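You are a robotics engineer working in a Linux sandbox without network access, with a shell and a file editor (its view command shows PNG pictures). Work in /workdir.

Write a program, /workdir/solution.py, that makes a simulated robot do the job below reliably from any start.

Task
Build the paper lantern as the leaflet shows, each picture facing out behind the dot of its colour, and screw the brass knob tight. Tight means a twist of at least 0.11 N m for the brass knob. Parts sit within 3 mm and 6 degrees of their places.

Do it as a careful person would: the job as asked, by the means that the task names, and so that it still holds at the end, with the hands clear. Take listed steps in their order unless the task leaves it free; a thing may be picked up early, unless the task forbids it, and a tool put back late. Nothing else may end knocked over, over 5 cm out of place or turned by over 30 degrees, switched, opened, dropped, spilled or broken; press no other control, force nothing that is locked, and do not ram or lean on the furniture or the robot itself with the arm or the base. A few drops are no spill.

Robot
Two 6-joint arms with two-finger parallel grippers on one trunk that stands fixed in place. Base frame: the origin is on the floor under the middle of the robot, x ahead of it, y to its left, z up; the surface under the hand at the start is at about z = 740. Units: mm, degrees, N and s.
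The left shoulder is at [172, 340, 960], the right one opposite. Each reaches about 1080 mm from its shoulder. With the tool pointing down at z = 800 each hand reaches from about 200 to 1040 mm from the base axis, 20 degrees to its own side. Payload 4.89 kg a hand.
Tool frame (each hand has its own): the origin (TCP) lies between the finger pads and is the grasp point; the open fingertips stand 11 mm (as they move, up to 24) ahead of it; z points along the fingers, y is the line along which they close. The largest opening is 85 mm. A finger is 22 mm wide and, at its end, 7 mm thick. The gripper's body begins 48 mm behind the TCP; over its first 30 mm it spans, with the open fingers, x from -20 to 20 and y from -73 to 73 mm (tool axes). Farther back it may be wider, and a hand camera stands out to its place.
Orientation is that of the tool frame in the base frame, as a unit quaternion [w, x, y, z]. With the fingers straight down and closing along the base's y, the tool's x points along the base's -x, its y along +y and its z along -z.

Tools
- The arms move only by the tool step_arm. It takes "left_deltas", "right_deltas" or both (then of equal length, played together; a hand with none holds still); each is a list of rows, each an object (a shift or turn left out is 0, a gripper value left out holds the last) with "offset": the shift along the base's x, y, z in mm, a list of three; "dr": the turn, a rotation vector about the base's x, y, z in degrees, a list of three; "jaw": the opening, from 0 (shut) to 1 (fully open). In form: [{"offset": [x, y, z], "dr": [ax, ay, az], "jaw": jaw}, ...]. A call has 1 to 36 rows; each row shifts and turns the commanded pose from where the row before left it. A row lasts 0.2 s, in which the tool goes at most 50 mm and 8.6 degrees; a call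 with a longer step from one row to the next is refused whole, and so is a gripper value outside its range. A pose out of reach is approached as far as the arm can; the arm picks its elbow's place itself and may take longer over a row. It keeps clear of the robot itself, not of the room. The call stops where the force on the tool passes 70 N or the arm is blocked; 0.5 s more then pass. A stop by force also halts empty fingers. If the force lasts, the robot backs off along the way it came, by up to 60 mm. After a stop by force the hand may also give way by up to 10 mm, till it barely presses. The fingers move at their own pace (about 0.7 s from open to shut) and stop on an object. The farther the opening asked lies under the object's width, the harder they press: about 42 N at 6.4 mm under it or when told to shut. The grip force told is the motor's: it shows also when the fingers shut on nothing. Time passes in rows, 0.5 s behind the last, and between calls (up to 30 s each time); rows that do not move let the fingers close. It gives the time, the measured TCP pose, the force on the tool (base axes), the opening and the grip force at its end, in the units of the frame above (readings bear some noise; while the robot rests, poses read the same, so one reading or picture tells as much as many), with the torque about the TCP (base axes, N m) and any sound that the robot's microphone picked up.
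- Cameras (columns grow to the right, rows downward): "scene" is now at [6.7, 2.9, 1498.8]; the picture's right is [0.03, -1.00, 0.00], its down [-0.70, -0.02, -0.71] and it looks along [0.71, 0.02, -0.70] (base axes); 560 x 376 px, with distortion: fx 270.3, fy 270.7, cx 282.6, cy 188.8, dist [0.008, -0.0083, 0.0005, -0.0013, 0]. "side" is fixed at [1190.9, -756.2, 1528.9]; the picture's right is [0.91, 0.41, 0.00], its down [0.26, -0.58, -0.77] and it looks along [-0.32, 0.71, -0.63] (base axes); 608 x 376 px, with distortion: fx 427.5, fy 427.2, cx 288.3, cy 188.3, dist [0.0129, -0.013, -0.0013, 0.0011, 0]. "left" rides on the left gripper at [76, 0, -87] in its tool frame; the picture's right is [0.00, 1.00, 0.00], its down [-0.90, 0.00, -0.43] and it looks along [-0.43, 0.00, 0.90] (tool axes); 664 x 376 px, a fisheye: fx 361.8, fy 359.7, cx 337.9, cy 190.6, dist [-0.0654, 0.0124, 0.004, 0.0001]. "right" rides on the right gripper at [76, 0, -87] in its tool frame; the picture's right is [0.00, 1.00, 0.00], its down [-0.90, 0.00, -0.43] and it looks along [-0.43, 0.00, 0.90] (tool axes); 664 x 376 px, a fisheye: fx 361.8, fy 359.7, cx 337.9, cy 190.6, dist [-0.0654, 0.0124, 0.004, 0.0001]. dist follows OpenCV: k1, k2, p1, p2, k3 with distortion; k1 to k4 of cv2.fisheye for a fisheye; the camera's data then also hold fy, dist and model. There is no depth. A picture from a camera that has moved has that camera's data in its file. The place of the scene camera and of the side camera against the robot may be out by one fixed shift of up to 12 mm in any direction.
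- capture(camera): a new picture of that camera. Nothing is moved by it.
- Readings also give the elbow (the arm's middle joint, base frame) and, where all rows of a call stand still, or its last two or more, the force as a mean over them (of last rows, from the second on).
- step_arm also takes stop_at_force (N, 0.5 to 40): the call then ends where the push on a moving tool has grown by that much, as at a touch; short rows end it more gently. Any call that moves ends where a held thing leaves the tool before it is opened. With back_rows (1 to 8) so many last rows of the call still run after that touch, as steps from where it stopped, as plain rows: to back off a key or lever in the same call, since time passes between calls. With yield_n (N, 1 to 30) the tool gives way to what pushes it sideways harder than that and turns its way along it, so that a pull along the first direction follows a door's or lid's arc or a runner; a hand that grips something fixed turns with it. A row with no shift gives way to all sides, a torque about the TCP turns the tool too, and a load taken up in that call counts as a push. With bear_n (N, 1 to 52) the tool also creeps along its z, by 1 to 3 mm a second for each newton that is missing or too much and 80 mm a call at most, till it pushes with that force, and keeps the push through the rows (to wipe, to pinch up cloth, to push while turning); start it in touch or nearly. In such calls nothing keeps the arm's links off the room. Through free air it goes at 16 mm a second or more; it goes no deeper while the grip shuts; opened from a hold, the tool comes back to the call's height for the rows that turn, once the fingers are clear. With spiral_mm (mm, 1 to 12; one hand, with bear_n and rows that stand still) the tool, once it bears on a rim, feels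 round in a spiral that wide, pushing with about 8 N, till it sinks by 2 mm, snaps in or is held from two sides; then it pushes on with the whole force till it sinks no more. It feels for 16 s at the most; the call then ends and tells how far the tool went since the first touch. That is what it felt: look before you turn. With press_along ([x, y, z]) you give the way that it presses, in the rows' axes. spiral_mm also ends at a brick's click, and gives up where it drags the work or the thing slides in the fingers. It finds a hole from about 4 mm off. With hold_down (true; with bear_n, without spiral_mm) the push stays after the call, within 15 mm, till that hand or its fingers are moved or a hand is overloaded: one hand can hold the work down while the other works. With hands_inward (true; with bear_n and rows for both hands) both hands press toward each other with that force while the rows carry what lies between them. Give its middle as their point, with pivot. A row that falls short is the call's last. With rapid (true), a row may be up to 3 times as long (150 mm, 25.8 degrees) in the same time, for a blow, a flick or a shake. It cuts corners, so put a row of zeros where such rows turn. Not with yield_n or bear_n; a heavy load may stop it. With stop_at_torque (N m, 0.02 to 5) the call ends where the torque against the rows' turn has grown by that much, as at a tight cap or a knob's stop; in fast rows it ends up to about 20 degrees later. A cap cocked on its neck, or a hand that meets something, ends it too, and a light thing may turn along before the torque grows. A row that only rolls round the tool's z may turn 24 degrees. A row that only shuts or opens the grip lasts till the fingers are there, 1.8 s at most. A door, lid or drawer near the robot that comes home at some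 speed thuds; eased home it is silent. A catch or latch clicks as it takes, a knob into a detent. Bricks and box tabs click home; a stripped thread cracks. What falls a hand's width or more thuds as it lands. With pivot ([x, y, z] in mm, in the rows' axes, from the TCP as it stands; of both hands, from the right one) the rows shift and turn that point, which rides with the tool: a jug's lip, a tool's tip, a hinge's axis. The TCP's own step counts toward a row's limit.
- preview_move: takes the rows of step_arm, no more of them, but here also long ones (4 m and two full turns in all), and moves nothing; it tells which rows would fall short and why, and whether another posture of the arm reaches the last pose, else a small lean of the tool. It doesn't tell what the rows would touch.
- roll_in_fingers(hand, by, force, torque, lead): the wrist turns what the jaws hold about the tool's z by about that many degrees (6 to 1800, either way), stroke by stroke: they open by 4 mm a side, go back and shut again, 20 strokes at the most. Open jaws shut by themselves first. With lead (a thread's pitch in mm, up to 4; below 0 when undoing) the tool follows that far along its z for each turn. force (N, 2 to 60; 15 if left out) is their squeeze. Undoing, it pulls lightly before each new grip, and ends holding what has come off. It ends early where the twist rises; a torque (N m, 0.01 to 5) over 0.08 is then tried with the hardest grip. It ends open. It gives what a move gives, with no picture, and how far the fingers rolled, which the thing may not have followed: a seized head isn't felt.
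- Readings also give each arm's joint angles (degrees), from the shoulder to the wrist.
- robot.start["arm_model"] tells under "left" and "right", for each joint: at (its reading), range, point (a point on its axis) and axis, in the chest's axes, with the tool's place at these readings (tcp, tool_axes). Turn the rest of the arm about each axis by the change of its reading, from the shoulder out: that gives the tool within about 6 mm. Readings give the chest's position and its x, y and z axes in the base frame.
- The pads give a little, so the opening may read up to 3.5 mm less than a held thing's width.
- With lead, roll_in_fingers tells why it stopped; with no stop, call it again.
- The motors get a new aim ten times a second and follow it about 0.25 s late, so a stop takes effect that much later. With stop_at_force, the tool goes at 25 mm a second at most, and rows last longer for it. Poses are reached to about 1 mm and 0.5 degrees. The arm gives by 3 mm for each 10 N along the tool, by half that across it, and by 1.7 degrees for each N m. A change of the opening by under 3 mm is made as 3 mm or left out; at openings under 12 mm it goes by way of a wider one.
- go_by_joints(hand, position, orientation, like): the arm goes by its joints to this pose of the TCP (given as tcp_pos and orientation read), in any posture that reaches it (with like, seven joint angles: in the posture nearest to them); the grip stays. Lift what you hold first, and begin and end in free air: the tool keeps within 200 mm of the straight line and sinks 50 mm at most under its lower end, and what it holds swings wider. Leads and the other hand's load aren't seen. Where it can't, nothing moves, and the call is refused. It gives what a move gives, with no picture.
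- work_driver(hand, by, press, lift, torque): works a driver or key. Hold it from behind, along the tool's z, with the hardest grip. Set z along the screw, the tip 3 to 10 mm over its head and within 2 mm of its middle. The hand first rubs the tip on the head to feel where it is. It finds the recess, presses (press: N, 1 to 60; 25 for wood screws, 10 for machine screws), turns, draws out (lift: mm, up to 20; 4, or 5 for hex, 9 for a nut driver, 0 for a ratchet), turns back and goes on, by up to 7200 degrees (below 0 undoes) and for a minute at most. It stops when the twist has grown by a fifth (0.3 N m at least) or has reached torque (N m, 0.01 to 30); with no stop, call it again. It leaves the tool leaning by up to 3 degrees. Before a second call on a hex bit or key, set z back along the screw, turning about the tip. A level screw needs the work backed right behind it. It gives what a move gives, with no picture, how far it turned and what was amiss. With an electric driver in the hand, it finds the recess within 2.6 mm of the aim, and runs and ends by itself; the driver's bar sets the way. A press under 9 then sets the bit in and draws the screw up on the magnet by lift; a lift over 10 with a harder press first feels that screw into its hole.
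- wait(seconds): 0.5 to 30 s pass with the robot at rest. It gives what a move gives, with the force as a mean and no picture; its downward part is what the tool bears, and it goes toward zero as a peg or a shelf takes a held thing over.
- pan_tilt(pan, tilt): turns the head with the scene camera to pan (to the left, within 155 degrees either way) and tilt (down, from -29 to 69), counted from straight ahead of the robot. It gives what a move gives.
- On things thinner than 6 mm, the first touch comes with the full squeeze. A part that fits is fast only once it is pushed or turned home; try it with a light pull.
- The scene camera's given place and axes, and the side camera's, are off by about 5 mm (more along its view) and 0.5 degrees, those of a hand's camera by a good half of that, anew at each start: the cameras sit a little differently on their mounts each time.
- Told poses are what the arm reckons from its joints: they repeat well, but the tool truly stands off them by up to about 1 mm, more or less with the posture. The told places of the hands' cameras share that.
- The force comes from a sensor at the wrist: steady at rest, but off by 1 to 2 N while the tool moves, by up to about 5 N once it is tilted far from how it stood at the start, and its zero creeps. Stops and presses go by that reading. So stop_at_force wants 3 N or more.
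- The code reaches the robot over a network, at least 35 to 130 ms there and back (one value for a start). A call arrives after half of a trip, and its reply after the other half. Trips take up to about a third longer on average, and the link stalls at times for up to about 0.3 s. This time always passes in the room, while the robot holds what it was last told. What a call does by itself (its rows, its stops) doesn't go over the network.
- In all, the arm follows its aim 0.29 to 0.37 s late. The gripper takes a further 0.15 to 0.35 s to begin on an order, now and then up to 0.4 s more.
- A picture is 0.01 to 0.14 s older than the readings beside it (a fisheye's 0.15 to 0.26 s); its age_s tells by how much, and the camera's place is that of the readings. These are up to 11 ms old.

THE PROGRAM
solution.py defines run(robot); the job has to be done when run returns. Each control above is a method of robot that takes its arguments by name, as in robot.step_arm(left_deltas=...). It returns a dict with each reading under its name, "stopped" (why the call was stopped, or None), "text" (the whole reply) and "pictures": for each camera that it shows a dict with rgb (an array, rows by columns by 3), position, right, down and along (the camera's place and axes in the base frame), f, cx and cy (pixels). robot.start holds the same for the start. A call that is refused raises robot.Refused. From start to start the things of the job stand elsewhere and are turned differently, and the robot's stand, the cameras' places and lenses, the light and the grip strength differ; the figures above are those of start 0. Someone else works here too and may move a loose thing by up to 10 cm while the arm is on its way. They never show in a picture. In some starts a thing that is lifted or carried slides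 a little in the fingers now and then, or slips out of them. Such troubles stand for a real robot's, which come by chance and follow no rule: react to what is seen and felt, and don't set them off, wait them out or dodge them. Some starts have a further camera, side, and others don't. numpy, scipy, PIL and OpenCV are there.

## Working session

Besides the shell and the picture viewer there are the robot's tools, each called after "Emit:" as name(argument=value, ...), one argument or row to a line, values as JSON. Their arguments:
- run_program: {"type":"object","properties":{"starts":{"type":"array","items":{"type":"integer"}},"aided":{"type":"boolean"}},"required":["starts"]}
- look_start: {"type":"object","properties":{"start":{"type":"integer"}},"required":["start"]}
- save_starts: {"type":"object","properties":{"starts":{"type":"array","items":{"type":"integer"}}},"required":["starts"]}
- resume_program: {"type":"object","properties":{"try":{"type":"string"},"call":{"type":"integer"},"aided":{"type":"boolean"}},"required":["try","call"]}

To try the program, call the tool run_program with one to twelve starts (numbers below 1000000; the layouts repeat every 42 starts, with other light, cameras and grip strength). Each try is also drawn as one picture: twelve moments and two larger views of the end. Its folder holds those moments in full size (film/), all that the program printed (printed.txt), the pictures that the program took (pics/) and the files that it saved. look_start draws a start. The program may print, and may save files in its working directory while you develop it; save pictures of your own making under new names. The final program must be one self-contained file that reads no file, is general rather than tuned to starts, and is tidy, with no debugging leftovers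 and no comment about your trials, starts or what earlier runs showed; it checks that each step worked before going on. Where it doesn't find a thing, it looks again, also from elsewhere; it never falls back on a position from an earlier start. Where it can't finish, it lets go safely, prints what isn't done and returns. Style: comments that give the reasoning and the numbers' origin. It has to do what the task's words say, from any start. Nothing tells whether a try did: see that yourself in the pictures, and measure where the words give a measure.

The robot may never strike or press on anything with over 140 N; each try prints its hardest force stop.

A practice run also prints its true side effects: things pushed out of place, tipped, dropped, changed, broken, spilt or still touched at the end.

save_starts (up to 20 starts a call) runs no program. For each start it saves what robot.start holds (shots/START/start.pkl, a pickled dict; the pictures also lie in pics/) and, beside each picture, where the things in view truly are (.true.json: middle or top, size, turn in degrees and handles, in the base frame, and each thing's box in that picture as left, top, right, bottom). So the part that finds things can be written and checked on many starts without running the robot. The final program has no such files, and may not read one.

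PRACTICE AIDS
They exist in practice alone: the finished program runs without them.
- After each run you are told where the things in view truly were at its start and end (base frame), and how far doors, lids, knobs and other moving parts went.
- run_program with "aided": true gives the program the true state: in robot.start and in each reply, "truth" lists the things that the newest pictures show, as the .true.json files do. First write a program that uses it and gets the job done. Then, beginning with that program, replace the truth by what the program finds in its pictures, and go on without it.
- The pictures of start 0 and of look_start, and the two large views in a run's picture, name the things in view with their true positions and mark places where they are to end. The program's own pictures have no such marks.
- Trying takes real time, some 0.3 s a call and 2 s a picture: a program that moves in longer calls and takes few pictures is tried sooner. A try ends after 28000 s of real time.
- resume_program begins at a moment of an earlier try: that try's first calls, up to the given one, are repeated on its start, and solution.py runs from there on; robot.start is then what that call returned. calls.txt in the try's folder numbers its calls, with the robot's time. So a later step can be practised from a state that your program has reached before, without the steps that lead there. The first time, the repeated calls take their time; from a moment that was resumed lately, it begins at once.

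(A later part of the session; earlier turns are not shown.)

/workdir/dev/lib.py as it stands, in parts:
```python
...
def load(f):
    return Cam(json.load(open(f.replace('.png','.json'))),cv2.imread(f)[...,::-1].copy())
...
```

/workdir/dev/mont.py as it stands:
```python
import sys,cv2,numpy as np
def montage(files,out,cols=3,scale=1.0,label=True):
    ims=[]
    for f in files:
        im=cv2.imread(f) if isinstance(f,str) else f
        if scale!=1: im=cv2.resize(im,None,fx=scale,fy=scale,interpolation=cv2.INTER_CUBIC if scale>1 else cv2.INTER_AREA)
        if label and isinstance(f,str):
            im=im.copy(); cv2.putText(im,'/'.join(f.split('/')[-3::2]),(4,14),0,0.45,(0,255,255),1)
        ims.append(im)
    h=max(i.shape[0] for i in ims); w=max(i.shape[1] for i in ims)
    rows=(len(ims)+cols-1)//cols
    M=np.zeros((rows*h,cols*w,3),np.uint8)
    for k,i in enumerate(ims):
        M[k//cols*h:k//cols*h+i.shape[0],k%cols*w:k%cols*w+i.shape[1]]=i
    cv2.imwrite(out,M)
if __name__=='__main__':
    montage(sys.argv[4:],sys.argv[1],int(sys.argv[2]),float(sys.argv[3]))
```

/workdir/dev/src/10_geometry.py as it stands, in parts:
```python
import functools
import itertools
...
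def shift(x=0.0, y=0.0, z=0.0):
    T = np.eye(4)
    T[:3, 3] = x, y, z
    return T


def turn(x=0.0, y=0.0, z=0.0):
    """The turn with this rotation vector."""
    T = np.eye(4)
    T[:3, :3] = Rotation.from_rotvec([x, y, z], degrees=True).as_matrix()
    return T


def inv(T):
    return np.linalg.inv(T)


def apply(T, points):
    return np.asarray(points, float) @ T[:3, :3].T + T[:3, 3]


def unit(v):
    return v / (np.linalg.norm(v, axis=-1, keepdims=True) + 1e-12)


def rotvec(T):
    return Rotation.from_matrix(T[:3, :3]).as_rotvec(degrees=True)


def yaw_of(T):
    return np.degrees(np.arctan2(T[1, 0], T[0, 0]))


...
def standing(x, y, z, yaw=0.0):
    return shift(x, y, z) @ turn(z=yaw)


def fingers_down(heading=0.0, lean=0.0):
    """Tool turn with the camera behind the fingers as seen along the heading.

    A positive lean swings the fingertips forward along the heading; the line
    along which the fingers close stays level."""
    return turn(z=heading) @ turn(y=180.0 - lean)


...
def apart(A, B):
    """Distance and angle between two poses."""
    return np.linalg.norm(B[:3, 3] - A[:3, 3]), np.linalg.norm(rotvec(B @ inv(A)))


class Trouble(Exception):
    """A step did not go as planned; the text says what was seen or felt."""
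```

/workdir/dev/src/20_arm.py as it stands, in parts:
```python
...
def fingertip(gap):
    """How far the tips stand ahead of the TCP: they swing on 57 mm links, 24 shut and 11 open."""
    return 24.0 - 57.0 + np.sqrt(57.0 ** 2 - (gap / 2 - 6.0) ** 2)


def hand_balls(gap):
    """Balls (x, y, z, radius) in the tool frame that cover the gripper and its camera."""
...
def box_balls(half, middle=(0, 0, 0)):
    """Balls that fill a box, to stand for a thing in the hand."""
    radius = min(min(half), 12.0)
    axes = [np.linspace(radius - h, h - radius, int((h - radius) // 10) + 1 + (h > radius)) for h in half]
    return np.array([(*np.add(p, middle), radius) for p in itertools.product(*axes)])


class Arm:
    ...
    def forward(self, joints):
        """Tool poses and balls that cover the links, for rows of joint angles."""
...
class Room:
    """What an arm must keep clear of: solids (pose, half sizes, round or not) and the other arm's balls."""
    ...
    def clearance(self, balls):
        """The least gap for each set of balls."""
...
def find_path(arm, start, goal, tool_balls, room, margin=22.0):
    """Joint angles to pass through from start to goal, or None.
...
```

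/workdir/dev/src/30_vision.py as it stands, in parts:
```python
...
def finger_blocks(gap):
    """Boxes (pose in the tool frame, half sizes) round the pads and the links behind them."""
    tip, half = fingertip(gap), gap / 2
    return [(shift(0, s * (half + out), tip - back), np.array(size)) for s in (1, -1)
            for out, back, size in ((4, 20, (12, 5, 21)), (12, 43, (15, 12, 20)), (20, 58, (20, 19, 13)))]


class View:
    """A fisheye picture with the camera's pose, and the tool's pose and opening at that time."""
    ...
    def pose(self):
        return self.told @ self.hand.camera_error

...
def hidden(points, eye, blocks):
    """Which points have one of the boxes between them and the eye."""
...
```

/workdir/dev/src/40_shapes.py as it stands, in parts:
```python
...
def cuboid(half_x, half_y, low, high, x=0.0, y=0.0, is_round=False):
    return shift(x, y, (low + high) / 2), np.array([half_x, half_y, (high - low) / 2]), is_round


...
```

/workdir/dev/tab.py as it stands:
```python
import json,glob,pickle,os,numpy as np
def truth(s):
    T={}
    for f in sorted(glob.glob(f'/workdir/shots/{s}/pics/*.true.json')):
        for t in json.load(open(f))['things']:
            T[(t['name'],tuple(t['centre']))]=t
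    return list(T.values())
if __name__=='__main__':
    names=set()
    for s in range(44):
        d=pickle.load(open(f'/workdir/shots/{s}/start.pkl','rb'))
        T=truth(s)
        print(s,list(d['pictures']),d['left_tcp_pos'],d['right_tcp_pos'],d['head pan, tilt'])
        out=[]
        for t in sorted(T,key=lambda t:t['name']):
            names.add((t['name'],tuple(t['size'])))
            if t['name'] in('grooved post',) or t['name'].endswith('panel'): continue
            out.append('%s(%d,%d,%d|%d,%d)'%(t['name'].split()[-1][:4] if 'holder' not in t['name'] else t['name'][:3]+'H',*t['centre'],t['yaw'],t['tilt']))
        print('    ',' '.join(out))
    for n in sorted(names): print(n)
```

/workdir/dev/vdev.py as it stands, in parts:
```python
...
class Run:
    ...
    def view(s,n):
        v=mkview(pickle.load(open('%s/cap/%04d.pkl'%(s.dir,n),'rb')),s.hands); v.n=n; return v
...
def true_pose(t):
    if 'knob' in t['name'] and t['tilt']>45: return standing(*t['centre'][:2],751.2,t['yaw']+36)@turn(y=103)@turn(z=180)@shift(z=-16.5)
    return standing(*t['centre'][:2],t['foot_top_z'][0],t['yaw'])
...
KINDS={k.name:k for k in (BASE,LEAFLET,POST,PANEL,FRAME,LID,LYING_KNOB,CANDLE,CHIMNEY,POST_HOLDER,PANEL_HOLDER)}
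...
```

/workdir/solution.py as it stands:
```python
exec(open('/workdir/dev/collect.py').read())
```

```bash
cd /workdir/runs; grep -h "stop_at_force" 009_start1/printed.txt 010_start1/printed.txt 011_start1/printed.txt | sed 's/the force on the tool changed by as much as was asked/STOP/; s/_deltas//' | cut -c1-170 | awk 'NR%2==1' | head -36; grep -h "torque" 016_start1/printed.txt 017_start1/printed.txt | cut -c1-220 | head -20; ls 011_start1
```

```text
#13 t=75  left=22 rows stop_at_force=8 -> [798.0, -96.9, 873.2] F[0.3, 0.1, 0.3] T[-0.03, 0.02, 0.01] gap 18.0/42.8 stopped in row 12 (left hand): STOP; the commanded pos
#45 t=136  left=22 rows stop_at_force=8 -> [701.5, 0.1, 873.2] F[-0.4, 0.1, 0.9] T[0.01, -0.04, 0.01] gap 18.0/42.8 stopped in row 12 (left hand): STOP; the commanded pos
#79 t=204  right=19 rows stop_at_force=6 -> [702.2, -50.0, 965.4] F[-1.4, 0.6, 0.6] T[-0.07, -0.2, 0.01] gap 3.9/39.0  hardest press of base, trunk or arm so far:37 N
#82 t=210  right=14 rows stop_at_force=8 -> [701.5, -49.0, 881.5] F[-1.9, 0.3, 2.3] T[0.03, -0.15, -0.08] gap 4.5/39.2 stopped in row 6 (right hand): STOP; the commanded 
#101 t=241  right=20 rows stop_at_force=10 -> [750.3, -97.5, 929.4] F[-0.5, -0.2, 0.8] T[0.04, -0.02, 0.01] gap 3.9/39.4 stopped in row 11 (right hand): STOP; the command
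#119 t=275  right=19 rows stop_at_force=6 -> [750.9, -1.7, 978.2] F[-0.8, 0.0, 1.9] T[0.0, -0.13, 0.02] gap 3.9/38.7 stopped in row 13 (right hand): STOP; the commanded p
#122 t=278  right=36 rows stop_at_force=8 -> [751.2, -2.0, 977.4] F[-1.4, -0.3, 1.5] T[0.05, -0.19, 0.01] gap 3.9/39.3 stopped in row 6 (right hand): STOP; the commanded 
#141 t=313  right=20 rows stop_at_force=10 -> [796.3, -50.0, 877.0] F[-6.7, -0.7, 5.8] T[0.22, 0.56, 0.25] gap 4.5/38.9  heard:thud hardest press of base, trunk or arm so
#37 t=115  left=20 rows stop_at_force=5 -> [798.0, -97.8, 862.6] F[-0.4, 0.2, 3.6] T[-0.01, 0.02, -0.01] gap 18.0/43.0  
#63 t=185  left=20 rows stop_at_force=5 -> [699.7, 1.2, 873.1] F[0.0, -0.3, 0.8] T[0.04, -0.02, 0.01] gap 18.0/42.8 stopped in row 8 (left hand): STOP; the commanded pose
#91 t=267  right=19 rows stop_at_force=6 -> [702.1, -49.9, 965.0] F[-0.1, -0.4, 0.1] T[0.07, 0.0, 0.02] gap 3.9/39.3  
#94 t=274  right=11 rows stop_at_force=8 -> [702.6, -51.1, 868.5] F[-0.7, -0.1, 1.4] T[-0.12, -0.1, 0.02] gap 3.9/38.8 stopped in row 11 (right hand): STOP; the commanded
#108 t=302  right=20 rows stop_at_force=10 -> [750.3, -98.4, 875.9] F[-1.2, -0.7, 1.0] T[0.01, -0.18, 0.04] gap 3.9/38.8  
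#121 t=328  right=19 rows stop_at_force=6 -> [750.9, -2.0, 977.8] F[-2.2, -0.4, 2.3] T[0.04, -0.3, 0.01] gap 3.9/38.8 stopped in row 13 (right hand): STOP; the commanded 
#124 t=331  right=36 rows stop_at_force=8 -> [750.8, -2.0, 976.7] F[-1.3, 0.0, 2.2] T[0.02, -0.21, 0.01] gap 3.9/39.2 stopped in row 5 (right hand): STOP; the commanded p
#138 t=356  right=23 rows stop_at_force=10 -> [798.9, -50.3, 976.8] F[-1.7, -0.4, 0.6] T[0.07, -0.23, 0.01] gap 3.9/39.2 stopped in row 3 (right hand): STOP; the commande
#9 t=329  right=17 rows stop_at_force=3 -> [749.8, -3.3, 971.0] F[-0.6, 0.0, 0.8] T[0.01, -0.07, 0.02] gap 3.9/39.1  
#11 t=337  right=9 rows stop_at_force=8 -> [750.3, -3.1, 867.5] F[-0.3, -0.2, 6.7] T[0.01, 0.04, 0.03] gap 3.9/38.8  
#24 t=366  right=21 rows stop_at_force=10 -> [797.6, -51.1, 875.4] F[-0.7, -0.2, 0.7] T[0.03, -0.09, 0.02] gap 3.9/39.2  
#40 t=391  right=21 rows stop_at_force=6 -> [701.7, -50.9, 893.8] F[-0.8, -0.5, 1.5] T[0.08, -0.07, 0.03] gap 21.9/43.0 stopped in row 21 (right hand): STOP; the commande
#5 t=670  left_deltas=10 rows stop_at_torque=0.08 -> [748.4, -52.7, 927.5] F[0.3, 0.5, -0.3] T[-0.02, -0.01, 0.0] gap 24.9/39.3  
#7 t=671  left_deltas=10 rows stop_at_torque=0.08 -> [748.9, -53.2, 927.5] F[0.2, 0.9, 0.2] T[-0.05, -0.05, 0.0] gap 24.9/39.8  
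#9 t=672  left_deltas=10 rows stop_at_torque=0.08 -> [748.1, -53.8, 927.9] F[0.8, 0.9, 1.6] T[-0.12, 0.03, 0.02] gap 24.9/39.7  
#7 t=680  left_deltas=10 rows stop_at_torque=0.08 -> [749.4, -50.0, 923.7] F[0.2, 0.3, -0.3] T[-0.02, -0.01, 0.0] gap 24.3/38.8 stopped in row 3 (left hand): the torque grew by the amount asked; the commanded pose is now
calls.txt
cap
film
film.png
log.txt
pics
printed.txt
solution.py
```

```bash
cd /workdir/runs; grep -h "stopped in" 009_start1/printed.txt | head -1 | cut -c90-500; cat 017_start1/solution.py | head -50; cut -c1-200 017_start1/printed.txt | head -40
```

```text
[-0.03, 0.02, 0.01] gap 18.0/42.8 stopped in row 12 (left hand): the force on the tool changed by as much as was asked; the commanded pose now lies on the row's line, as far along as the tool got 
exec(open('/workdir/dev/exp_common.py').read())
def run(robot):
    robot=Logged(robot,True); L,R=H(robot,'left'),H(robot,'right')
    T=shift(750.2,-49.8,924)@fingers_down(60)
    L.by(z=30); L.go(shift(z=30)@T,jaw=38); L.to(T); print(L.q()); L.jaw(15); L.snap(); L.tell('knob','lid')
    for k in range(3):
        r=L.rows([dict(dr=[0,0,-4])]*10,stop_at_torque=0.08); L.snap(); L.tell('knob','lid'); print(yaw_of(L.pose()))
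        if r['stopped']: break
    for k in range(12):
        r=L.rows([dict(dr=[0,0,-2]),{},{},{}]); print(yaw_of(L.pose())); L.snap(); L.tell('knob','lid')
        if abs(r['left_wrist_torque'][2])>0.45: break
    L.jaw(38); L.snap(); L.tell('knob','lid','frame')
#1 t=667  left_deltas=3 rows -> [750.3, -49.1, 955.5] F[-0.1, 0.4, -0.8] T[-0.06, 0.0, 0.0] gap 37.5/0.0  
#2 t=674  left_deltas=36 rows -> [750.5, -49.4, 953.0] F[0.2, 0.4, -0.7] T[-0.06, 0.04, 0.01] gap 37.5/0.1  
#3 t=676  left_deltas=1 rows -> [750.5, -49.4, 953.0] F[0.3, 0.3, -0.6] T[-0.04, 0.05, 0.01] gap 37.5/0.1  
#4 t=677  left_deltas=3 rows -> [749.3, -50.1, 923.5] F[0.1, 0.2, 0.4] T[-0.04, 0.01, 0.01] gap 37.5/0.1  
[25.1 52.2 45.8 97.9 90.2 85.3]
#5 t=678  left_deltas=1 rows -> [749.4, -50.1, 923.7] F[0.4, 0.0, 0.5] T[-0.04, 0.01, 0.01] gap 24.3/38.9  
#6 capture left
   TRUE lantern lid [750.0, -50.0, 890.0] 88.0 0 
   TRUE brass knob [750.0, -50.0, 914.0] 48.0 0 
#7 t=680  left_deltas=10 rows stop_at_torque=0.08 -> [749.4, -50.0, 923.7] F[0.2, 0.3, -0.3] T[-0.02, -0.01, 0.0] gap 24.3/38.8 stopped in row 3 (left hand): the torque grew by the amount asked; the c
#8 capture left
   TRUE lantern lid [750.0, -50.0, 890.0] 90.0 0 
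   TRUE brass knob [750.0, -50.0, 914.0] 46.0 0 
-122.10254414545801
#9 t=681  left_deltas=4 rows -> [749.4, -50.1, 923.7] F[0.3, 0.8, -0.2] T[-0.1, 0.05, 0.02] gap 24.3/38.6  
-123.79462326036187
#10 capture left
   TRUE lantern lid [750.0, -50.0, 890.0] 88.0 0 
   TRUE brass knob [750.0, -50.0, 914.0] 44.0 0 
#11 t=683  left_deltas=4 rows -> [749.4, -50.1, 923.9] F[0.5, -0.1, 0.5] T[0.0, 0.09, 0.16] gap 24.3/39.0  
-125.48632295823329
#12 capture left
   TRUE lantern lid [750.0, -50.0, 890.0] 87.0 0 
   TRUE brass knob [750.0, -50.0, 914.0] 42.0 0 
#13 t=684  left_deltas=4 rows -> [749.4, -50.0, 923.9] F[-0.5, 0.4, -0.1] T[-0.06, -0.06, 0.19] gap 24.3/38.8  
-127.27995299788316
#14 capture left
   TRUE lantern lid [750.0, -50.0, 890.0] 87.0 0 
   TRUE brass knob [750.0, -50.0, 914.0] 40.0 0 
#15 t=686  left_deltas=4 rows -> [749.5, -50.0, 923.9] F[0.1, 0.0, -0.2] T[-0.01, 0.03, 0.21] gap 24.3/38.4  
-129.3295186123401
#16 capture left
   TRUE lantern lid [750.0, -50.0, 890.0] 87.0 0 
   TRUE brass knob [750.0, -50.0, 914.0] 38.0 0 
#17 t=688  left_deltas=4 rows -> [749.5, -50.0, 923.9] F[0.5, 0.0, 0.5] T[0.0, 0.08, 0.19] gap 24.3/38.6  
-131.33029444741607
#18 capture left
   TRUE lantern lid [750.0, -50.0, 890.0] 87.0 0 
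   TRUE brass knob [750.0, -50.0, 914.0] 36.0 0 
#19 t=689  left_deltas=4 rows -> [749.5, -50.0, 923.9] F[0.0, -0.1, 0.3] T[0.01, 0.01, 0.2] gap 24.3/38.6  
```

```bash
cd /workdir/dev; cat > src/50_bench.py <<'E'
# ----------------------------------------------------------------------------
# The hands, and what is known to stand on the table
# ----------------------------------------------------------------------------

OPEN = 85.0
LOW_THINGS = TABLE + 55  # free travel stays above this, so a small part that was moved unseen is not hit


class Lost(Trouble):
    """A part is not in the fingers, or not where it was last seen."""


class Hand:
    """An arm with its gripper and camera, and their latest readings."""

    def __init__(self, robot, name):
        self.robot, self.name, self.arm = robot, name, Arm(name)
        self.camera_error = np.eye(4)
        self.parking = shift(330, 430 * self.arm.side, 1130) @ fingers_down()  # high up beside the trunk
        self.load, self.grip = None, None  # the thing in the fingers, and the tool's pose in its frame
        self.read(robot.start)

    def read(self, reply):
        w, x, y, z = reply[f"{self.name}_orientation"]
        self.pose = shift(*reply[f"{self.name}_tcp_pos"])
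        self.pose[:3, :3] = Rotation.from_quat([x, y, z, w]).as_matrix()
        self.joints = np.delete(reply[f"{self.name}_joint angles"], 2)
        self.gap = reply[f"{self.name}_finger_gap"]
        self.torque = np.array(reply[f"{self.name}_wrist_torque"])

    def play(self, rows, **options):
        """Run rows in calls of the greatest length; gives why they were stopped, or None."""
        for first in range(0, len(rows), 36):
            reply = self.robot.step_arm(**{f"{self.name}_deltas": rows[first:first + 36]}, **options)
            self.read(reply)
            # The pads give by up to 3.5 mm.
            if self.load and self.gap < self.load.kind.width - min(4.0, self.load.kind.width / 2):
                thing, self.load = self.load, None
                raise Lost(f"the {thing.name} has left the fingers")
            if reply["stopped"]:
                return reply["stopped"]
        return None

    def rows(self, poses, step=45.0, angle=8.0):
        """Rows that lead through the poses; they start from the measured pose, which takes out its error."""
        rows = []
        for A, B in zip([self.pose, *poses], poses):
            count = int(max(np.divide(apart(A, B), (step, angle)))) + 1
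            rows += [{"offset": list((B[:3, 3] - A[:3, 3]) / count), "dr": list(rotvec(B @ inv(A)) / count)}
                     for _ in range(count)]
        return rows

    def move(self, *poses, step=45.0, opening=None):
        """Go through free air, and come to rest for a picture."""
        rows = self.rows(poses, step) + [{}, {}]
        if opening is not None:
            rows[0]["jaw"] = opening / OPEN
        stopped = self.play(rows)
        if stopped or apart(self.pose, poses[-1])[0] > 12:
            raise Trouble(f"the {self.name} arm did not get through: {stopped}")

    def feel(self, T, step, force):
        """Go straight to a pose unless something is touched; gives whether it was."""
        return bool(self.play(self.rows([T], step, 2.0) + [{}], stop_at_force=force))

    def rise(self, by):
        self.move(shift(z=by) @ self.pose, step=12)

    def jaw(self, opening):
        self.play([{"jaw": opening / OPEN}])

    def look(self):
        return View(self.robot.capture(camera=self.name)["pictures"][self.name], self)

    def balls(self, opening=0.0):
        balls = [hand_balls(max(self.gap, opening))]
        for T, half, _ in self.load.kind.solids if self.load else ():
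            filling = box_balls(half)
            balls.append(np.c_[apply(inv(self.grip) @ T, filling[:, :3]), filling[:, 3]])
        return np.concatenate(balls)


class Thing:
    def __init__(self, kind, pose, name=None):
        self.kind, self.pose, self.name = kind, pose, name or kind.name

    @property
    def solids(self):
        return [(self.pose @ T, half, is_round) for T, half, is_round in self.kind.solids]

    @property
    def blocks(self):
        return [(self.pose @ T, half) for T, half in self.kind.shape.blocks]

    @property
    def top(self):
        return max(apply(T, CORNERS * half)[:, 2].max() for T, half, _ in self.solids)


def slab(top):
    return cuboid(750, 900, 0, top, x=950)


def aimed(point, distance, heading, lean, sideways=0.0):
    """The tool pose from which the camera sees a point at that distance, in the middle or so far aside."""
    T = fingers_down(heading, lean)
    return shift(*point - apply(T @ CAMERA_MOUNT @ turn(y=sideways), (0, 0, distance))) @ T


class Bench:
    """The two hands and the things round them. One hand works while the other is parked."""

    def __init__(self, robot):
        self.hands = [Hand(robot, "left"), Hand(robot, "right")]
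        self.things = []
        self.walls = []
        self.unknown = []  # solids that stand for what has not been looked at yet
        self.views = []  # the pictures of the table as it was found

    def all(self, *kinds):
        return [thing for thing in self.things if thing.kind in kinds]

    def blocks(self, *without):
        return [block for thing in self.things if thing not in without for block in thing.blocks]

    def room(self, hand, *without, floor=TABLE - 1.5):
        other = self.hands[hand is self.hands[0]]
        solids = [solid for thing in self.things if thing not in without for solid in thing.solids]
        return Room([slab(floor), *self.walls, *self.unknown, *solids],
                    other.arm.balls(other.arm.joints(other.parking), hand_balls(OPEN))[0])

    def way(self, hand, T, opening=0.0):
        """Tool poses along a free way to T, or None."""
        goal = hand.arm.joints(T, slack=2.0)
        room = self.room(hand, hand.load, floor=LOW_THINGS)
        corners = None if goal is None else find_path(hand.arm, hand.joints, goal, hand.balls(opening), room)
        if corners is None:
            return None
        poses = []
        for a, b in zip([hand.joints, *corners], corners):
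            distance, angle = apart(*hand.arm.forward([a, b])[0])
            count = int(max(np.abs(b - a).max() / 7, distance / 38, angle / 7)) + 2
            poses += list(hand.arm.forward(np.linspace(a, b, count))[0][1:])
        return poses[:-1] + [T]

    def park(self, hand):
        if apart(hand.pose, hand.parking)[0] > 20:
            way = self.way(hand, hand.parking)
            if way is None:
                raise Trouble(f"the {hand.name} arm finds no free way back")
            hand.move(*way)

    def travel(self, hand, T, opening=None):
        """Take a hand to a pose round all that is known; gives whether there was a way."""
        self.park(self.hands[hand is self.hands[0]])
        way = self.way(hand, T, opening or 0.0)
        if way:
            hand.move(*way, opening=opening)
        return bool(way)

    def viewpoints(self, hand, poses):
        """Those of the poses that the open hand reaches with room to spare."""
        reached = [(T, q) for T in poses for q in [hand.arm.joints(T)] if q is not None]
        if not reached:
            return []
        balls = hand.arm.balls([q for _, q in reached], hand_balls(OPEN))
        gaps = self.room(hand, floor=LOW_THINGS).clearance(balls)
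        return [T for (T, _), gap in zip(reached, gaps) if gap > 22]

    def look_at(self, points, normals, distance, *without, tried=()):
        """A picture from where the most of these surface points show most squarely, and not as in those tried."""
        blocks, options = self.blocks(*without), []
        poses = [aimed(points.mean(0), *aim) for aim in itertools.product(
            (distance, 1.3 * distance), range(0, 360, 20), (-40, -25, -10, 5, 20, 35), (-20, 0, 20))]
        for hand in self.hands:
            for T in self.viewpoints(hand, poses):
                camera = T @ CAMERA_MOUNT
                if all(np.linalg.norm(view.pose[:3, 3] - camera[:3, 3]) > 70 for view in tried):
                    x, y, z = apply(inv(camera), points).T
                    # The picture spans about 50 degrees to each side and 29 up and down.
                    seen = (abs(x) < z) & (abs(y) < 0.48 * z) & ~hidden(
                        points, camera[:3, 3], blocks + [(T @ B, half) for B, half in finger_blocks(OPEN)])
                    facing = np.clip((unit(camera[:3, 3] - points) * normals).sum(1), 0, 0.7)
                    effort = 1 + apart(hand.pose, T)[0] / 4000 + apart(hand.pose, T)[1] / 1000
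                    options.append((np.sum(seen * facing / np.sqrt(abs(z))) / effort, hand, T))
        for _, hand, T in sorted(options, key=lambda option: -option[0])[:20]:
            if self.travel(hand, T, OPEN):
                return hand.look()
        raise Trouble("no camera can be brought to look at " + str(np.round(points.mean(0))))
E
cat > src/60_grips.py <<'E'
# ----------------------------------------------------------------------------
# Choosing a hand and a grip
# ----------------------------------------------------------------------------

Grip = collections.namedtuple("Grip", "pose cost")
Plan = collections.namedtuple("Plan", "cost hand grip goal")


def pinch(width, low, heading, lean, y=0.0):
    """The tool's pose in a thing's frame, with the pads over (0, y) and their lowest corner at the height low."""
    back = 9.0  # the pads bear this far behind the tips
    height = low + back * np.cos(np.radians(lean)) + 11 * abs(np.sin(np.radians(lean)))
    return shift(0, y, height) @ fingers_down(heading, lean) @ shift(z=back - fingertip(width))


def pinches(width, low, headings, most_lean, y=0.0):
    """A lean buys reach. Leaning back hides the thing's lower end from the camera, so it costs more."""
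    return [Grip(pinch(width, low, heading, lean, y), (lean / 20) ** 2 * (4 if lean < 0 else 1))
            for heading in headings for lean in range(-20, most_lean + 1, 5)]


def handle(kind, width, squeeze, spare, grips):
    """The jaws shut to squeeze under the thing's width and open to spare over it."""
    kind.width, kind.shut, kind.opening, kind.grips = width, max(width - squeeze, 0), width + spare, grips


ROUND, SQUARE = range(0, 360, 20), range(0, 360, 90)
# The fingers stay above the candle's ring, take posts and panels by their upper ends and the lid by its boss.
handle(CANDLE, 38, 6, 24, pinches(38, 12, ROUND, 45))
handle(CHIMNEY, 55, 5, 24, pinches(55, 38, ROUND, 45))
handle(POST, 18, 8, 13, pinches(18, 93, SQUARE, 45))
handle(PANEL, 4.2, 5, 16, pinches(4.2, 86, (0, 180), 60))
handle(FRAME, 22, 8, 20, [Grip(T @ pose, cost) for T in QUARTERS for pose, cost in pinches(22, 1.5, (0, 180), 30, 49)])
handle(LID, 26, 8, 20, pinches(26, 13.5, SQUARE, 35))
handle(KNOB, 24.8, 8, 18, pinches(24.8, 2, ROUND, 30))
# On its side the knob is taken across the collar, from over its tip; the tool then leans that much once it stands.
handle(LYING_KNOB, 24.8, 8, 18, [Grip(shift(-6, 0, 7) @ fingers_down(180, lean) @ turn(z=0) @ shift(z=-23.6), 0) for lean in (68,)])


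def strain(hand, room, poses, opening):
    """What it costs to stand at these poses with that opening: near the joints' ends, or near other things."""
    joints = [hand.arm.joints(T) for T in poses]
    if any(q is None for q in joints):
        return np.inf
    balls = hand.arm.balls(joints, hand_balls(opening))
    balls[..., 3] += 0.25 * np.maximum(balls[..., 3] - 16, 0)  # more room for the links than for the fingers
    gap = room.clearance(balls).min()
    spare = np.minimum(joints - JOINT_LOW, JOINT_HIGH - joints).min()
    return np.inf if gap < 1 else 6 / gap + max(1 - spare / 20, 0) ** 2 * 3 + abs(joints[0][5]) / 300


def headroom(thing, grip, entry=0.0):
    """How far the tool rises to take its open fingers, or the thing, clear of the place where the thing rests."""
    tips = apply(thing.pose @ grip, [(x, 0, fingertip(thing.kind.opening)) for x in (-11, 11)])[:, 2].min()
    bottom = min(apply(T, CORNERS * half)[:, 2].min() for T, half, _ in thing.solids)
    return max(thing.top + 14 - tips, LOW_THINGS + 8 - min(bottom, tips), entry + 8)


def plan(bench, thing, goals, entry, kind=None):
    """The least costly hand, grip and goal for a straight lift and a straight descent, or None."""
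    best = Plan(np.inf, None, None, None)
    for hand in bench.hands:
        room, known = bench.room(hand, thing), {}

        def cost_at(pose, grip, depth):
            tool = pose @ grip
            key = depth, *np.round(tool, 2).ravel()
            if key not in known:
                known[key] = np.inf
                if hand.arm.joints(tool) is not None:
                    rise = headroom(Thing(thing.kind, pose), grip, depth)
                    line = [shift(z=z) @ tool for z in (0, 12, rise / 2, rise)]
                    known[key] = strain(hand, room, line, thing.kind.opening)
            return known[key]

        for grip, cost in sorted(thing.kind.grips, key=lambda grip: grip.cost):
            if cost < best.cost:
                cost += cost_at(thing.pose, grip, 0.0)
            for goal in goals:
                if cost < best.cost and cost + cost_at(goal, grip, entry) < best.cost:
                    best = Plan(cost + cost_at(goal, grip, entry), hand, grip, goal)
    return best if best.hand else None
E
sed -i 's/^import functools/import collections\nimport functools/' src/10_geometry.py
cat > t_plan.py <<'E'
exec(open('/workdir/dev/vdev.py').read())
from tab import truth
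import json
class FR: pass
def world(s):
    fr=FR(); fr.start=pickle.load(open(f'/workdir/shots/{s}/start.pkl','rb')); b=Bench(fr)
    for t in truth(s):
        for k,K in KINDS.items():
            if t['name'].endswith(k): b.things.append(Thing(K,true_pose(t),t['name']))
    return b
if __name__=='__main__':
    for s in range(42):
        b=world(s); print(s,[ (K.name,n-len(b.all(K))) for K,n in ((BASE,1),(LEAFLET,1),(POST,4),(PANEL,4),(FRAME,1),(LID,1),(LYING_KNOB,1),(CANDLE,1),(CHIMNEY,1),(POST_HOLDER,1),(PANEL_HOLDER,2)) if len(b.all(K))!=n],end='; ')
E
python3 t_plan.py; cat bases.json | head -c 300
```

```text
0 [('base', 1), ('post holder', 1)]; 1 [('base', 1), ('panel holder', 1)]; 2 [('base', 1), ('post holder', 1)]; 3 [('base', 1), ('post holder', 1)]; 4 [('base', 1), ('post holder', 1)]; 5 [('base', 1), ('post holder', 1)]; 6 [('base', 1), ('panel holder', 1)]; 7 [('base', 1), ('panel holder', 1)]; 8 [('base', 1), ('leaflet', 1)]; 9 [('base', 1), ('post holder', 1)]; 10 [('leaflet', 1), ('panel holder', 1)]; 11 [('base', 1), ('post holder', 1)]; 12 [('base', 1), ('post holder', 1)]; 13 [('base', 1), ('panel holder', 1)]; 14 [('base', 1), ('panel holder', 1)]; 15 [('base', 1), ('panel holder', 1)]; 16 [('base', 1), ('post holder', 1)]; 17 [('base', 1), ('panel holder', 1)]; 18 [('base', 1), ('post holder', 1)]; 19 [('base', 1), ('panel holder', 1)]; 20 [('base', 1), ('post holder', 1)]; 21 [('base', 1), ('leaflet', 1)]; 22 [('base', 1), ('panel holder', 1)]; 23 [('base', 1), ('panel holder', 1)]; 24 [('leaflet', 1), ('post holder', 1)]; 25 [('base', 1), ('post holder', 1)]; 26 [('base', 1), ('panel holder', 1)]; 27 [('base', 1), ('post holder', 1)]; 28 [('base', 1), ('panel holder', 1)]; 29 [('base', 1), ('post holder', 1)]; 30 [('leaflet', 1), ('post holder',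 1)]; 31 [('base', 1), ('panel holder', 1)]; 32 [('base', 1), ('panel holder', 1)]; 33 [('base', 1), ('post holder', 1)]; 34 [('leaflet', 1), ('post holder', 1)]; 35 [('base', 1), ('post holder', 1), ('panel holder', 1)]; 36 [('base', 1), ('post holder', 1)]; 37 [('base', 1), ('panel holder', 1)]; 38 [('base', 1), ('panel holder', 1)]; 39 [('base', 1), ('post holder', 1)]; 40 [('base', 1), ('post holder', 1)]; 41 [('base', 1), ('post holder', 1)]; {"0": [850, 0], "1": [750, -50], "2": [700, 50], "3": [750, -100], "4": [750, 0], "5": [800, 50], "6": [750, -100], "7": [750, -100], "8": [800, -100], "9": [800, -100], "10": [650, 0], "11": [850, 0], "12": [850, -50], "13": [850, 0], "14": [700, -50], "15": [800, -50], "16": [750, -100], "17": [80
```

```bash
cd /workdir/dev; python3 - <<'E'
s=open('src/60_grips.py').read()
s=s.replace("handle(LYING_KNOB, 24.8, 8, 18, [Grip(shift(-6, 0, 7) @ fingers_down(180, lean) @ turn(z=0) @ shift(z=-23.6), 0) for lean in (68,)])",
'''handle(LYING_KNOB, 24.8, 8, 18, [Grip(shift(-6, 0, 7) @ fingers_down(180, -lean) @ shift(z=-23.6), 0) for lean in (68,)])''')
open('src/60_grips.py','w').write(s)
E
cat > t_plan.py <<'E'
exec(open('/workdir/dev/vdev.py').read())
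from tab import truth
import json
class FR: pass
BASES=json.load(open('/workdir/dev/bases.json'))
def world(s):
    fr=FR(); fr.start=pickle.load(open(f'/workdir/shots/{s}/start.pkl','rb')); b=Bench(fr)
    for t in truth(s):
        for k,K in KINDS.items():
            if t['name'].endswith(k) and 'holder' not in k and k!='base': b.things.append(Thing(K,true_pose(t),t['name']))
    P=np.array([t.pose[:3,3] for t in b.all(POST)]); d=np.linalg.svd(P-P.mean(0))[2][0]
    b.things.append(Thing(POST_HOLDER,standing(*P.mean(0)[:2],TABLE,np.degrees(np.arctan2(d[1],d[0]))-90)))
    for t in b.all(PANEL):
        if 'red' in t.name or 'green' in t.name: b.things.append(Thing(PANEL_HOLDER,t.pose@shift(54,0,-6)))
    x,y=BASES[str(s)]; B=standing(x,y,TABLE,90 if P[0,1]>y else -90); b.things.append(Thing(BASE,B))
    if not b.all(LEAFLET): b.things.append(Thing(LEAFLET,B@shift(0,360,0)))
    b.walls=[(B@shift(800,0,0),np.array([100,900,900]),False)]
    for h in b.hands: h.pose=h.parking; h.joints=h.arm.joints(h.pose); h.gap=85
    return b,B
def tell(p):
    return '--' if p is None else '%s%d(%.0f)'%(p.hand.name[0],round(np.degrees(np.arcsin(-p.grip[2,0]))),p.cost)
if __name__=='__main__':
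    print(np.round(inv(shift(-6,0,7)@turn(y=68)@turn(x=180)@turn(z=180)@shift(z=-23.6))@LYING_KNOB.grips[0].pose,2)); print(np.round(inv(shift(-6,0,7)@turn(y=68)@turn(x=180)@turn(z=180))@shift(-6,0,7)@fingers_down(0,-68),2))
    for s in range(42):
        b,B=world(s); out=[]; t0=time.time()
        def do(t,goals,entry):
            p=plan(b,t,goals,entry); out.append(tell(p)); t.pose=goals[0] if p is None else p.goal
        do(b.all(CANDLE)[0],[B@shift(z=18)@turn(z=a) for a in ROUND],8)
        do(b.all(CHIMNEY)[0],[B@shift(z=18)@turn(z=a) for a in ROUND],8); out.append('|')
        posts=b.all(POST)
        for S in sorted([B@q@shift(-48,-48,7) for q in QUARTERS],key=lambda T:-T[0,3]):
            ps=[(plan(b,t,[S],11),t) for t in posts]; p,t=min(ps,key=lambda o:o[0].cost if o[0] else 1e9); out.append(tell(p)); t.pose=S; posts.remove(t)
        out.append('|')
        for c,a in (('green',180),('purple',270),('red',90),('yellow',0)):
            do([t for t in b.all(PANEL) if c in t.name][0],[B@turn(z=a)@shift(0,-48,17.7)],120)
        out.append('|')
        do(b.all(FRAME)[0],[B@q@shift(z=128) for q in QUARTERS],9)
        do(b.all(LID)[0],[B@q@shift(z=132) for q in QUARTERS],7)
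        print(s,B[:2,3],' '.join(out),'%.0fs'%(time.time()-t0),flush=True)
E
python3 t_plan.py
```

```text
[[ 0.72  0.   -0.69 16.39]
 [-0.   -1.   -0.    0.  ]
 [-0.69  0.   -0.72 40.58]
 [ 0.    0.    0.    1.  ]]
[[ 1. -0. -0.  0.]
 [ 0.  1.  0.  0.]
 [ 0. -0.  1.  0.]
 [ 0.  0.  0.  1.]]
0 [850.   0.] r5(1) l5(1) | l20(2) l10(2) l0(1) l0(1) | r0(1) r5(1) r15(1) r35(5) | -- l5(1) 3s
1 [750. -50.] l0(1) l0(0) | l5(1) l0(1) l0(1) l0(0) | r0(1) r0(1) r0(1) r0(1) | r5(2) l0(1) 3s
2 [700.  50.] l0(1) r0(0) | l0(1) l0(1) l0(1) l0(1) | r0(1) r0(1) l0(1) l0(1) | r5(2) r-5(1) 3s
3 [ 750. -100.] l0(1) l0(0) | r0(1) l0(1) l0(1) l0(1) | r0(1) r0(1) r0(1) r0(1) | r5(2) r0(1) 3s
4 [750.   0.] l0(1) l0(1) | l0(1) l0(1) l0(1) l0(1) | r0(1) r0(1) r0(1) r0(1) | r5(2) l0(1) 3s
5 [800.  50.] r0(1) l0(0) | l5(1) l0(1) l0(1) l0(0) | r0(1) r0(1) r15(1) r25(3) | r5(2) l0(1) 3s
6 [ 750. -100.] l0(1) l5(1) | r5(1) l0(1) l0(1) l0(0) | r0(1) r0(1) r0(1) r0(1) | r5(2) l0(1) 3s
7 [ 750. -100.] l0(1) l0(0) | l15(1) l0(1) l0(1) l0(0) | r0(1) r0(1) r0(1) r0(1) | r5(2) r0(1) 3s
8 [ 800. -100.] l10(1) r0(0) | l25(2) l10(1) l0(1) l5(1) | r0(1) r0(1) r0(1) r0(1) | r5(2) l10(1) 3s
9 [ 800. -100.] l15(1) l5(0) | l25(2) l15(2) l0(1) l5(1) | r0(1) r0(1) r0(1) r0(1) | r5(2) r0(1) 3s
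10 [650.   0.] l0(1) r0(0) | r0(1) r0(1) r0(1) r0(1) | l0(1) l0(1) l0(1) l0(1) | l5(2) l0(1) 4s
11 [850.   0.] l5(1) l5(0) | l20(2) l10(1) l0(1) l0(1) | r0(1) r5(1) r15(1) r35(5) | r5(2) l5(1) 3s
12 [850. -50.] r0(1) l25(2) | l25(3) l15(2) l0(1) l10(1) | r0(1) r0(1) r10(1) r30(3) | -- l10(1) 3s
13 [850.   0.] r5(1) l5(1) | l20(2) l20(2) l0(1) l0(0) | r0(1) r5(1) l15(1) r35(5) | r10(2) l5(1) 3s
14 [700. -50.] l0(1) r0(0) | l0(1) l0(1) l0(1) l0(0) | r0(1) r0(1) r0(1) r0(1) | r5(2) l0(1) 3s
15 [800. -50.] l0(1) l0(1) | l15(1) l10(1) l0(1) l0(0) | r0(1) r0(1) r0(1) r10(1) | r5(2) r0(1) 2s
16 [ 750. -100.] l0(1) l10(1) | l15(1) l0(1) l0(1) l0(0) | r0(1) r0(1) r0(1) r0(1) | r5(2) l0(1) 3s
17 [800. -50.] l0(1) l0(0) | l15(1) l10(1) l0(1) l0(0) | r0(1) r0(1) r0(1) r10(1) | r5(2) r0(1) 3s
18 [850.   0.] r0(1) l5(1) | l20(2) l10(1) l0(1) l0(1) | r0(1) r5(1) r15(1) r35(5) | r20(3) l5(1) 3s
19 [800. -50.] l40(5) l0(1) | r5(1) l10(1) l0(1) l0(1) | r0(1) r0(1) r0(1) r10(1) | r5(2) l5(1) 2s
20 [750. -50.] r0(1) r0(0) | l5(1) l0(1) l0(1) l0(0) | r0(1) r0(1) r0(1) r0(1) | r5(2) l0(1) 3s
21 [ 800. -100.] l5(1) r0(0) | l25(2) l15(2) l0(1) l5(1) | r0(1) r0(1) r0(1) r0(1) | r5(2) r5(1) 3s
22 [750.   0.] l0(1) l0(0) | l0(1) l0(1) l0(1) l0(0) | r0(1) r0(1) r0(1) r0(1) | r5(2) l0(1) 3s
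23 [800.  50.] l0(1) l0(0) | l5(1) l0(1) l0(1) l0(0) | r0(1) r0(1) l15(1) r25(3) | r5(2) l0(1) 2s
24 [700. -50.] l0(1) l5(0) | l0(1) l0(1) l0(1) l0(0) | r0(1) r0(1) r0(1) r0(1) | r5(2) r0(1) 3s
25 [800. -50.] l0(1) l0(0) | l15(1) l10(1) l0(1) l0(0) | r0(1) r0(1) r0(1) r10(1) | r5(2) l5(1) 3s
26 [850.  50.] l0(1) l25(2) | l15(1) l10(1) l0(1) l0(0) | r10(1) r10(1) l20(2) r45(7) | r5(2) l5(1) 2s
27 [850.  50.] l0(1) l15(1) | l15(1) l10(1) l0(1) l0(0) | r10(1) r10(1) l10(1) r45(7) | r5(2) l5(1) 2s
28 [800.   0.] l0(1) l0(0) | l10(1) l0(1) l0(1) l0(0) | r0(1) r0(1) r5(1) r15(2) | r5(2) l15(2) 3s
29 [850. -50.] l5(1) l40(5) | l25(3) l15(2) l0(1) l10(1) | r0(1) r0(1) r10(1) r30(4) | r5(2) l15(2) 2s
30 [800.   0.] r0(1) l0(1) | l10(1) l0(1) l0(1) l0(0) | r0(1) r0(1) r5(1) r15(2) | r15(2) l10(2) 3s
31 [850.   0.] r0(1) l5(0) | l20(2) l20(2) l0(1) l0(0) | r5(1) r5(1) l5(1) r30(7) | l5(2) l5(1) 3s
32 [850.   0.] l5(1) r5(1) | l20(2) l20(2) l0(1) l0(0) | r0(1) r5(1) l15(1) r35(5) | r5(2) l5(1) 3s
33 [800. -50.] l0(1) l0(0) | l15(1) l10(1) l0(1) l0(0) | r0(1) r0(1) r0(1) r10(1) | r5(2) l5(1) 3s
34 [ 700. -100.] l0(1) l0(0) | l5(1) l0(1) l0(1) l0(1) | r0(1) r0(1) r0(1) r0(1) | r5(2) l0(1) 2s
35 [900. -50.] -- l15(1) | -- l25(4) l10(1) l20(1) | r10(1) r10(1) r20(2) -- | r5(2) l20(2) 2s
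36 [700.  50.] l0(1) r0(0) | l0(1) l0(1) l0(1) l0(0) | r0(1) r0(1) l0(1) r0(1) | r5(2) l0(1) 3s
37 [800.  50.] l0(1) l10(1) | l5(1) l0(1) l0(1) l0(0) | r0(1) r0(1) l0(1) l20(2) | r5(2) -- 2s
38 [750.   0.] l0(1) l0(0) | l0(1) l0(1) l0(1) l0(0) | r0(1) r0(1) l5(1) l5(1) | r5(2) l0(1) 2s
39 [ 800. -100.] r5(1) l10(1) | r20(2) l15(1) l0(1) l5(1) | r0(1) r0(1) r0(1) r0(1) | r20(3) l15(1) 3s
40 [ 900. -100.] r5(1) r15(1) | -- l35(5) l10(1) l25(2) | r0(1) r10(1) r15(1) r50(11) | -- r5(1) 3s
41 [700. -50.] l0(1) l0(0) | l0(1) l0(1) l0(1) l0(0) | r0(1) r0(1) l5(1) r0(1) | r5(2) l0(1) 3s
```

```bash
cd /workdir/dev; cat > /tmp/a.py <<'E'
__name__='x'; exec(open('/workdir/dev/t_plan.py').read())
for s in (35,40,26):
    b,B=world(s)
    for t,q in zip(b.all(POST),QUARTERS): t.pose=B@q@shift(-48,-48,7)
    P={c:[t for t in b.all(PANEL) if c in t.name][0] for c in('green','purple','red','yellow')}
    for c,a in (('green',180),('purple',270),('red',90)): P[c].pose=B@turn(z=a)@shift(0,-48,17.7)
    t=P['yellow']; goal=B@shift(0,-48,17.7); print(s,t.pose[:3,3],yaw_of(t.pose))
    for h in b.hands:
        room=b.room(h,t)
        for hd in (0,180):
          for off in (0,12,-12):
            o=[]
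            for lean in range(-60,66,5):
                G=shift(off,0,0)@pinch(4.2,86,hd,lean)
                c=[strain(h,room,[shift(z=z)@T@G],20) for T,z in ((goal,128),(goal,0),(t.pose,0),(t.pose,58))]
                if c[0]<99: o.append('%d:'%lean+'/'.join('%.0f'%v if v<99 else 'x' for v in c))
            if o: print('  ',h.name,hd,off,*o)
for s,K in ((0,FRAME),(12,FRAME),(40,FRAME),(37,LID),(35,CANDLE)):
    b,B=world(s); t=b.all(K)[0]; print(s,K.name,t.pose[:2,3],'%.0f'%yaw_of(t.pose),[(h.name,sorted({int(round(np.degrees(np.arcsin(-G[2,0])))) for G,_ in K.grips if strain(h,b.room(h,t),[shift(z=z)@t.pose@G for z in(0,headroom(t,G))],K.opening)<99})) for h in b.hands])
E
python3 /tmp/a.py
```

```text
35 [ 852. -415.  746.] 114.00000000000001
   right 0 0 55:2/3/x/x 60:2/x/x/x 65:3/x/x/x
   right 0 12 55:3/2/x/x 60:2/3/x/x 65:3/x/x/x
   right 0 -12 55:2/x/x/x 60:2/x/x/x 65:3/x/x/x
   right 180 0 -60:2/x/x/x -55:2/3/x/x
   right 180 12 -60:2/3/x/x -55:3/2/x/x
   right 180 -12 -60:2/x/x/x -55:2/x/x/x
40 [ 844. -467.  746.] 109.0
   right 0 0 50:2/1/1/2 55:1/3/3/x 60:2/x/x/x 65:3/x/x/x
   right 0 12 50:2/1/1/1 55:1/2/1/x 60:2/3/x/x 65:3/x/x/x
   right 0 -12 50:2/4/2/x 55:1/x/x/x 60:2/x/x/x 65:3/x/x/x
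   right 180 0 -60:2/x/x/x -55:1/3/3/x -50:2/1/1/2
   right 180 12 -60:2/3/x/x -55:1/2/1/x -50:2/1/0/1
   right 180 -12 -60:2/x/x/x -55:1/x/x/x -50:2/4/1/x
26 [ 902. -299.  746.] 72.0
   left 0 0 -60:2/x/x/x -55:1/3/x/x -50:1/1/x/x -45:0/1/x/x -40:0/1/x/x -35:0/1/x/x -30:1/1/x/x -25:2/1/x/x
   left 0 12 -60:2/x/x/x -55:1/x/x/x -50:1/4/x/x -45:0/2/x/x -40:0/2/x/x -35:0/1/x/x -30:1/1/x/x -25:1/1/x/x -20:3/1/x/x
   left 0 -12 -60:2/3/x/x -55:1/2/x/x -50:1/1/x/x -45:0/1/x/x -40:0/1/x/x -35:0/1/x/x -30:1/1/x/x -25:2/1/x/x
   left 180 0 25:2/1/x/x 30:1/1/x/x 35:0/1/x/x 40:0/1/x/x 45:0/1/x/x 50:1/1/x/x 55:1/3/x/x 60:2/x/x/x 65:3/x/x/x
   left 180 12 20:3/1/x/x 25:1/1/x/x 30:0/1/x/x 35:0/1/x/x 40:0/2/x/x 45:0/2/x/x 50:1/4/x/x 55:1/x/x/x 60:2/x/x/x 65:3/x/x/x
   left 180 -12 25:2/1/x/x 30:1/1/x/x 35:0/1/x/x 40:0/1/x/x 45:0/1/x/x 50:1/1/x/x 55:1/2/x/x 60:2/3/x/x 65:3/x/x/x
   right 0 0 40:2/1/0/0 45:1/1/0/0 50:0/1/1/1 55:1/2/1/1 60:2/x/2/2 65:3/x/4/3
   right 0 12 40:3/1/0/0 45:1/1/0/0 50:0/1/1/1 55:1/2/1/1 60:2/3/2/2 65:3/x/4/3
   right 0 -12 40:1/1/0/0 45:0/2/0/0 50:0/4/1/1 55:1/x/1/1 60:2/x/2/2 65:3/x/4/3
   right 180 0 -60:2/x/2/2 -55:1/2/1/1 -50:1/1/1/1 -45:1/1/0/0 -40:2/1/0/0
   right 180 12 -60:2/3/2/2 -55:1/2/1/1 -50:1/1/1/1 -45:1/1/0/0 -40:3/1/0/0
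   right 180 -12 -60:2/x/2/2 -55:1/x/1/1 -50:1/4/1/1 -45:1/2/0/0 -40:1/2/0/0
0 frame [1047. -208.] -6 [('left', []), ('right', [])]
12 frame [1052. -129.] 165 [('left', []), ('right', [])]
40 frame [1065. -238.] 4 [('left', []), ('right', [])]
37 lid [965.  86.] -160 [('left', [25, 30, 35]), ('right', [35])]
35 candle [1044.  -96.] -14 [('left', []), ('right', [])]
```

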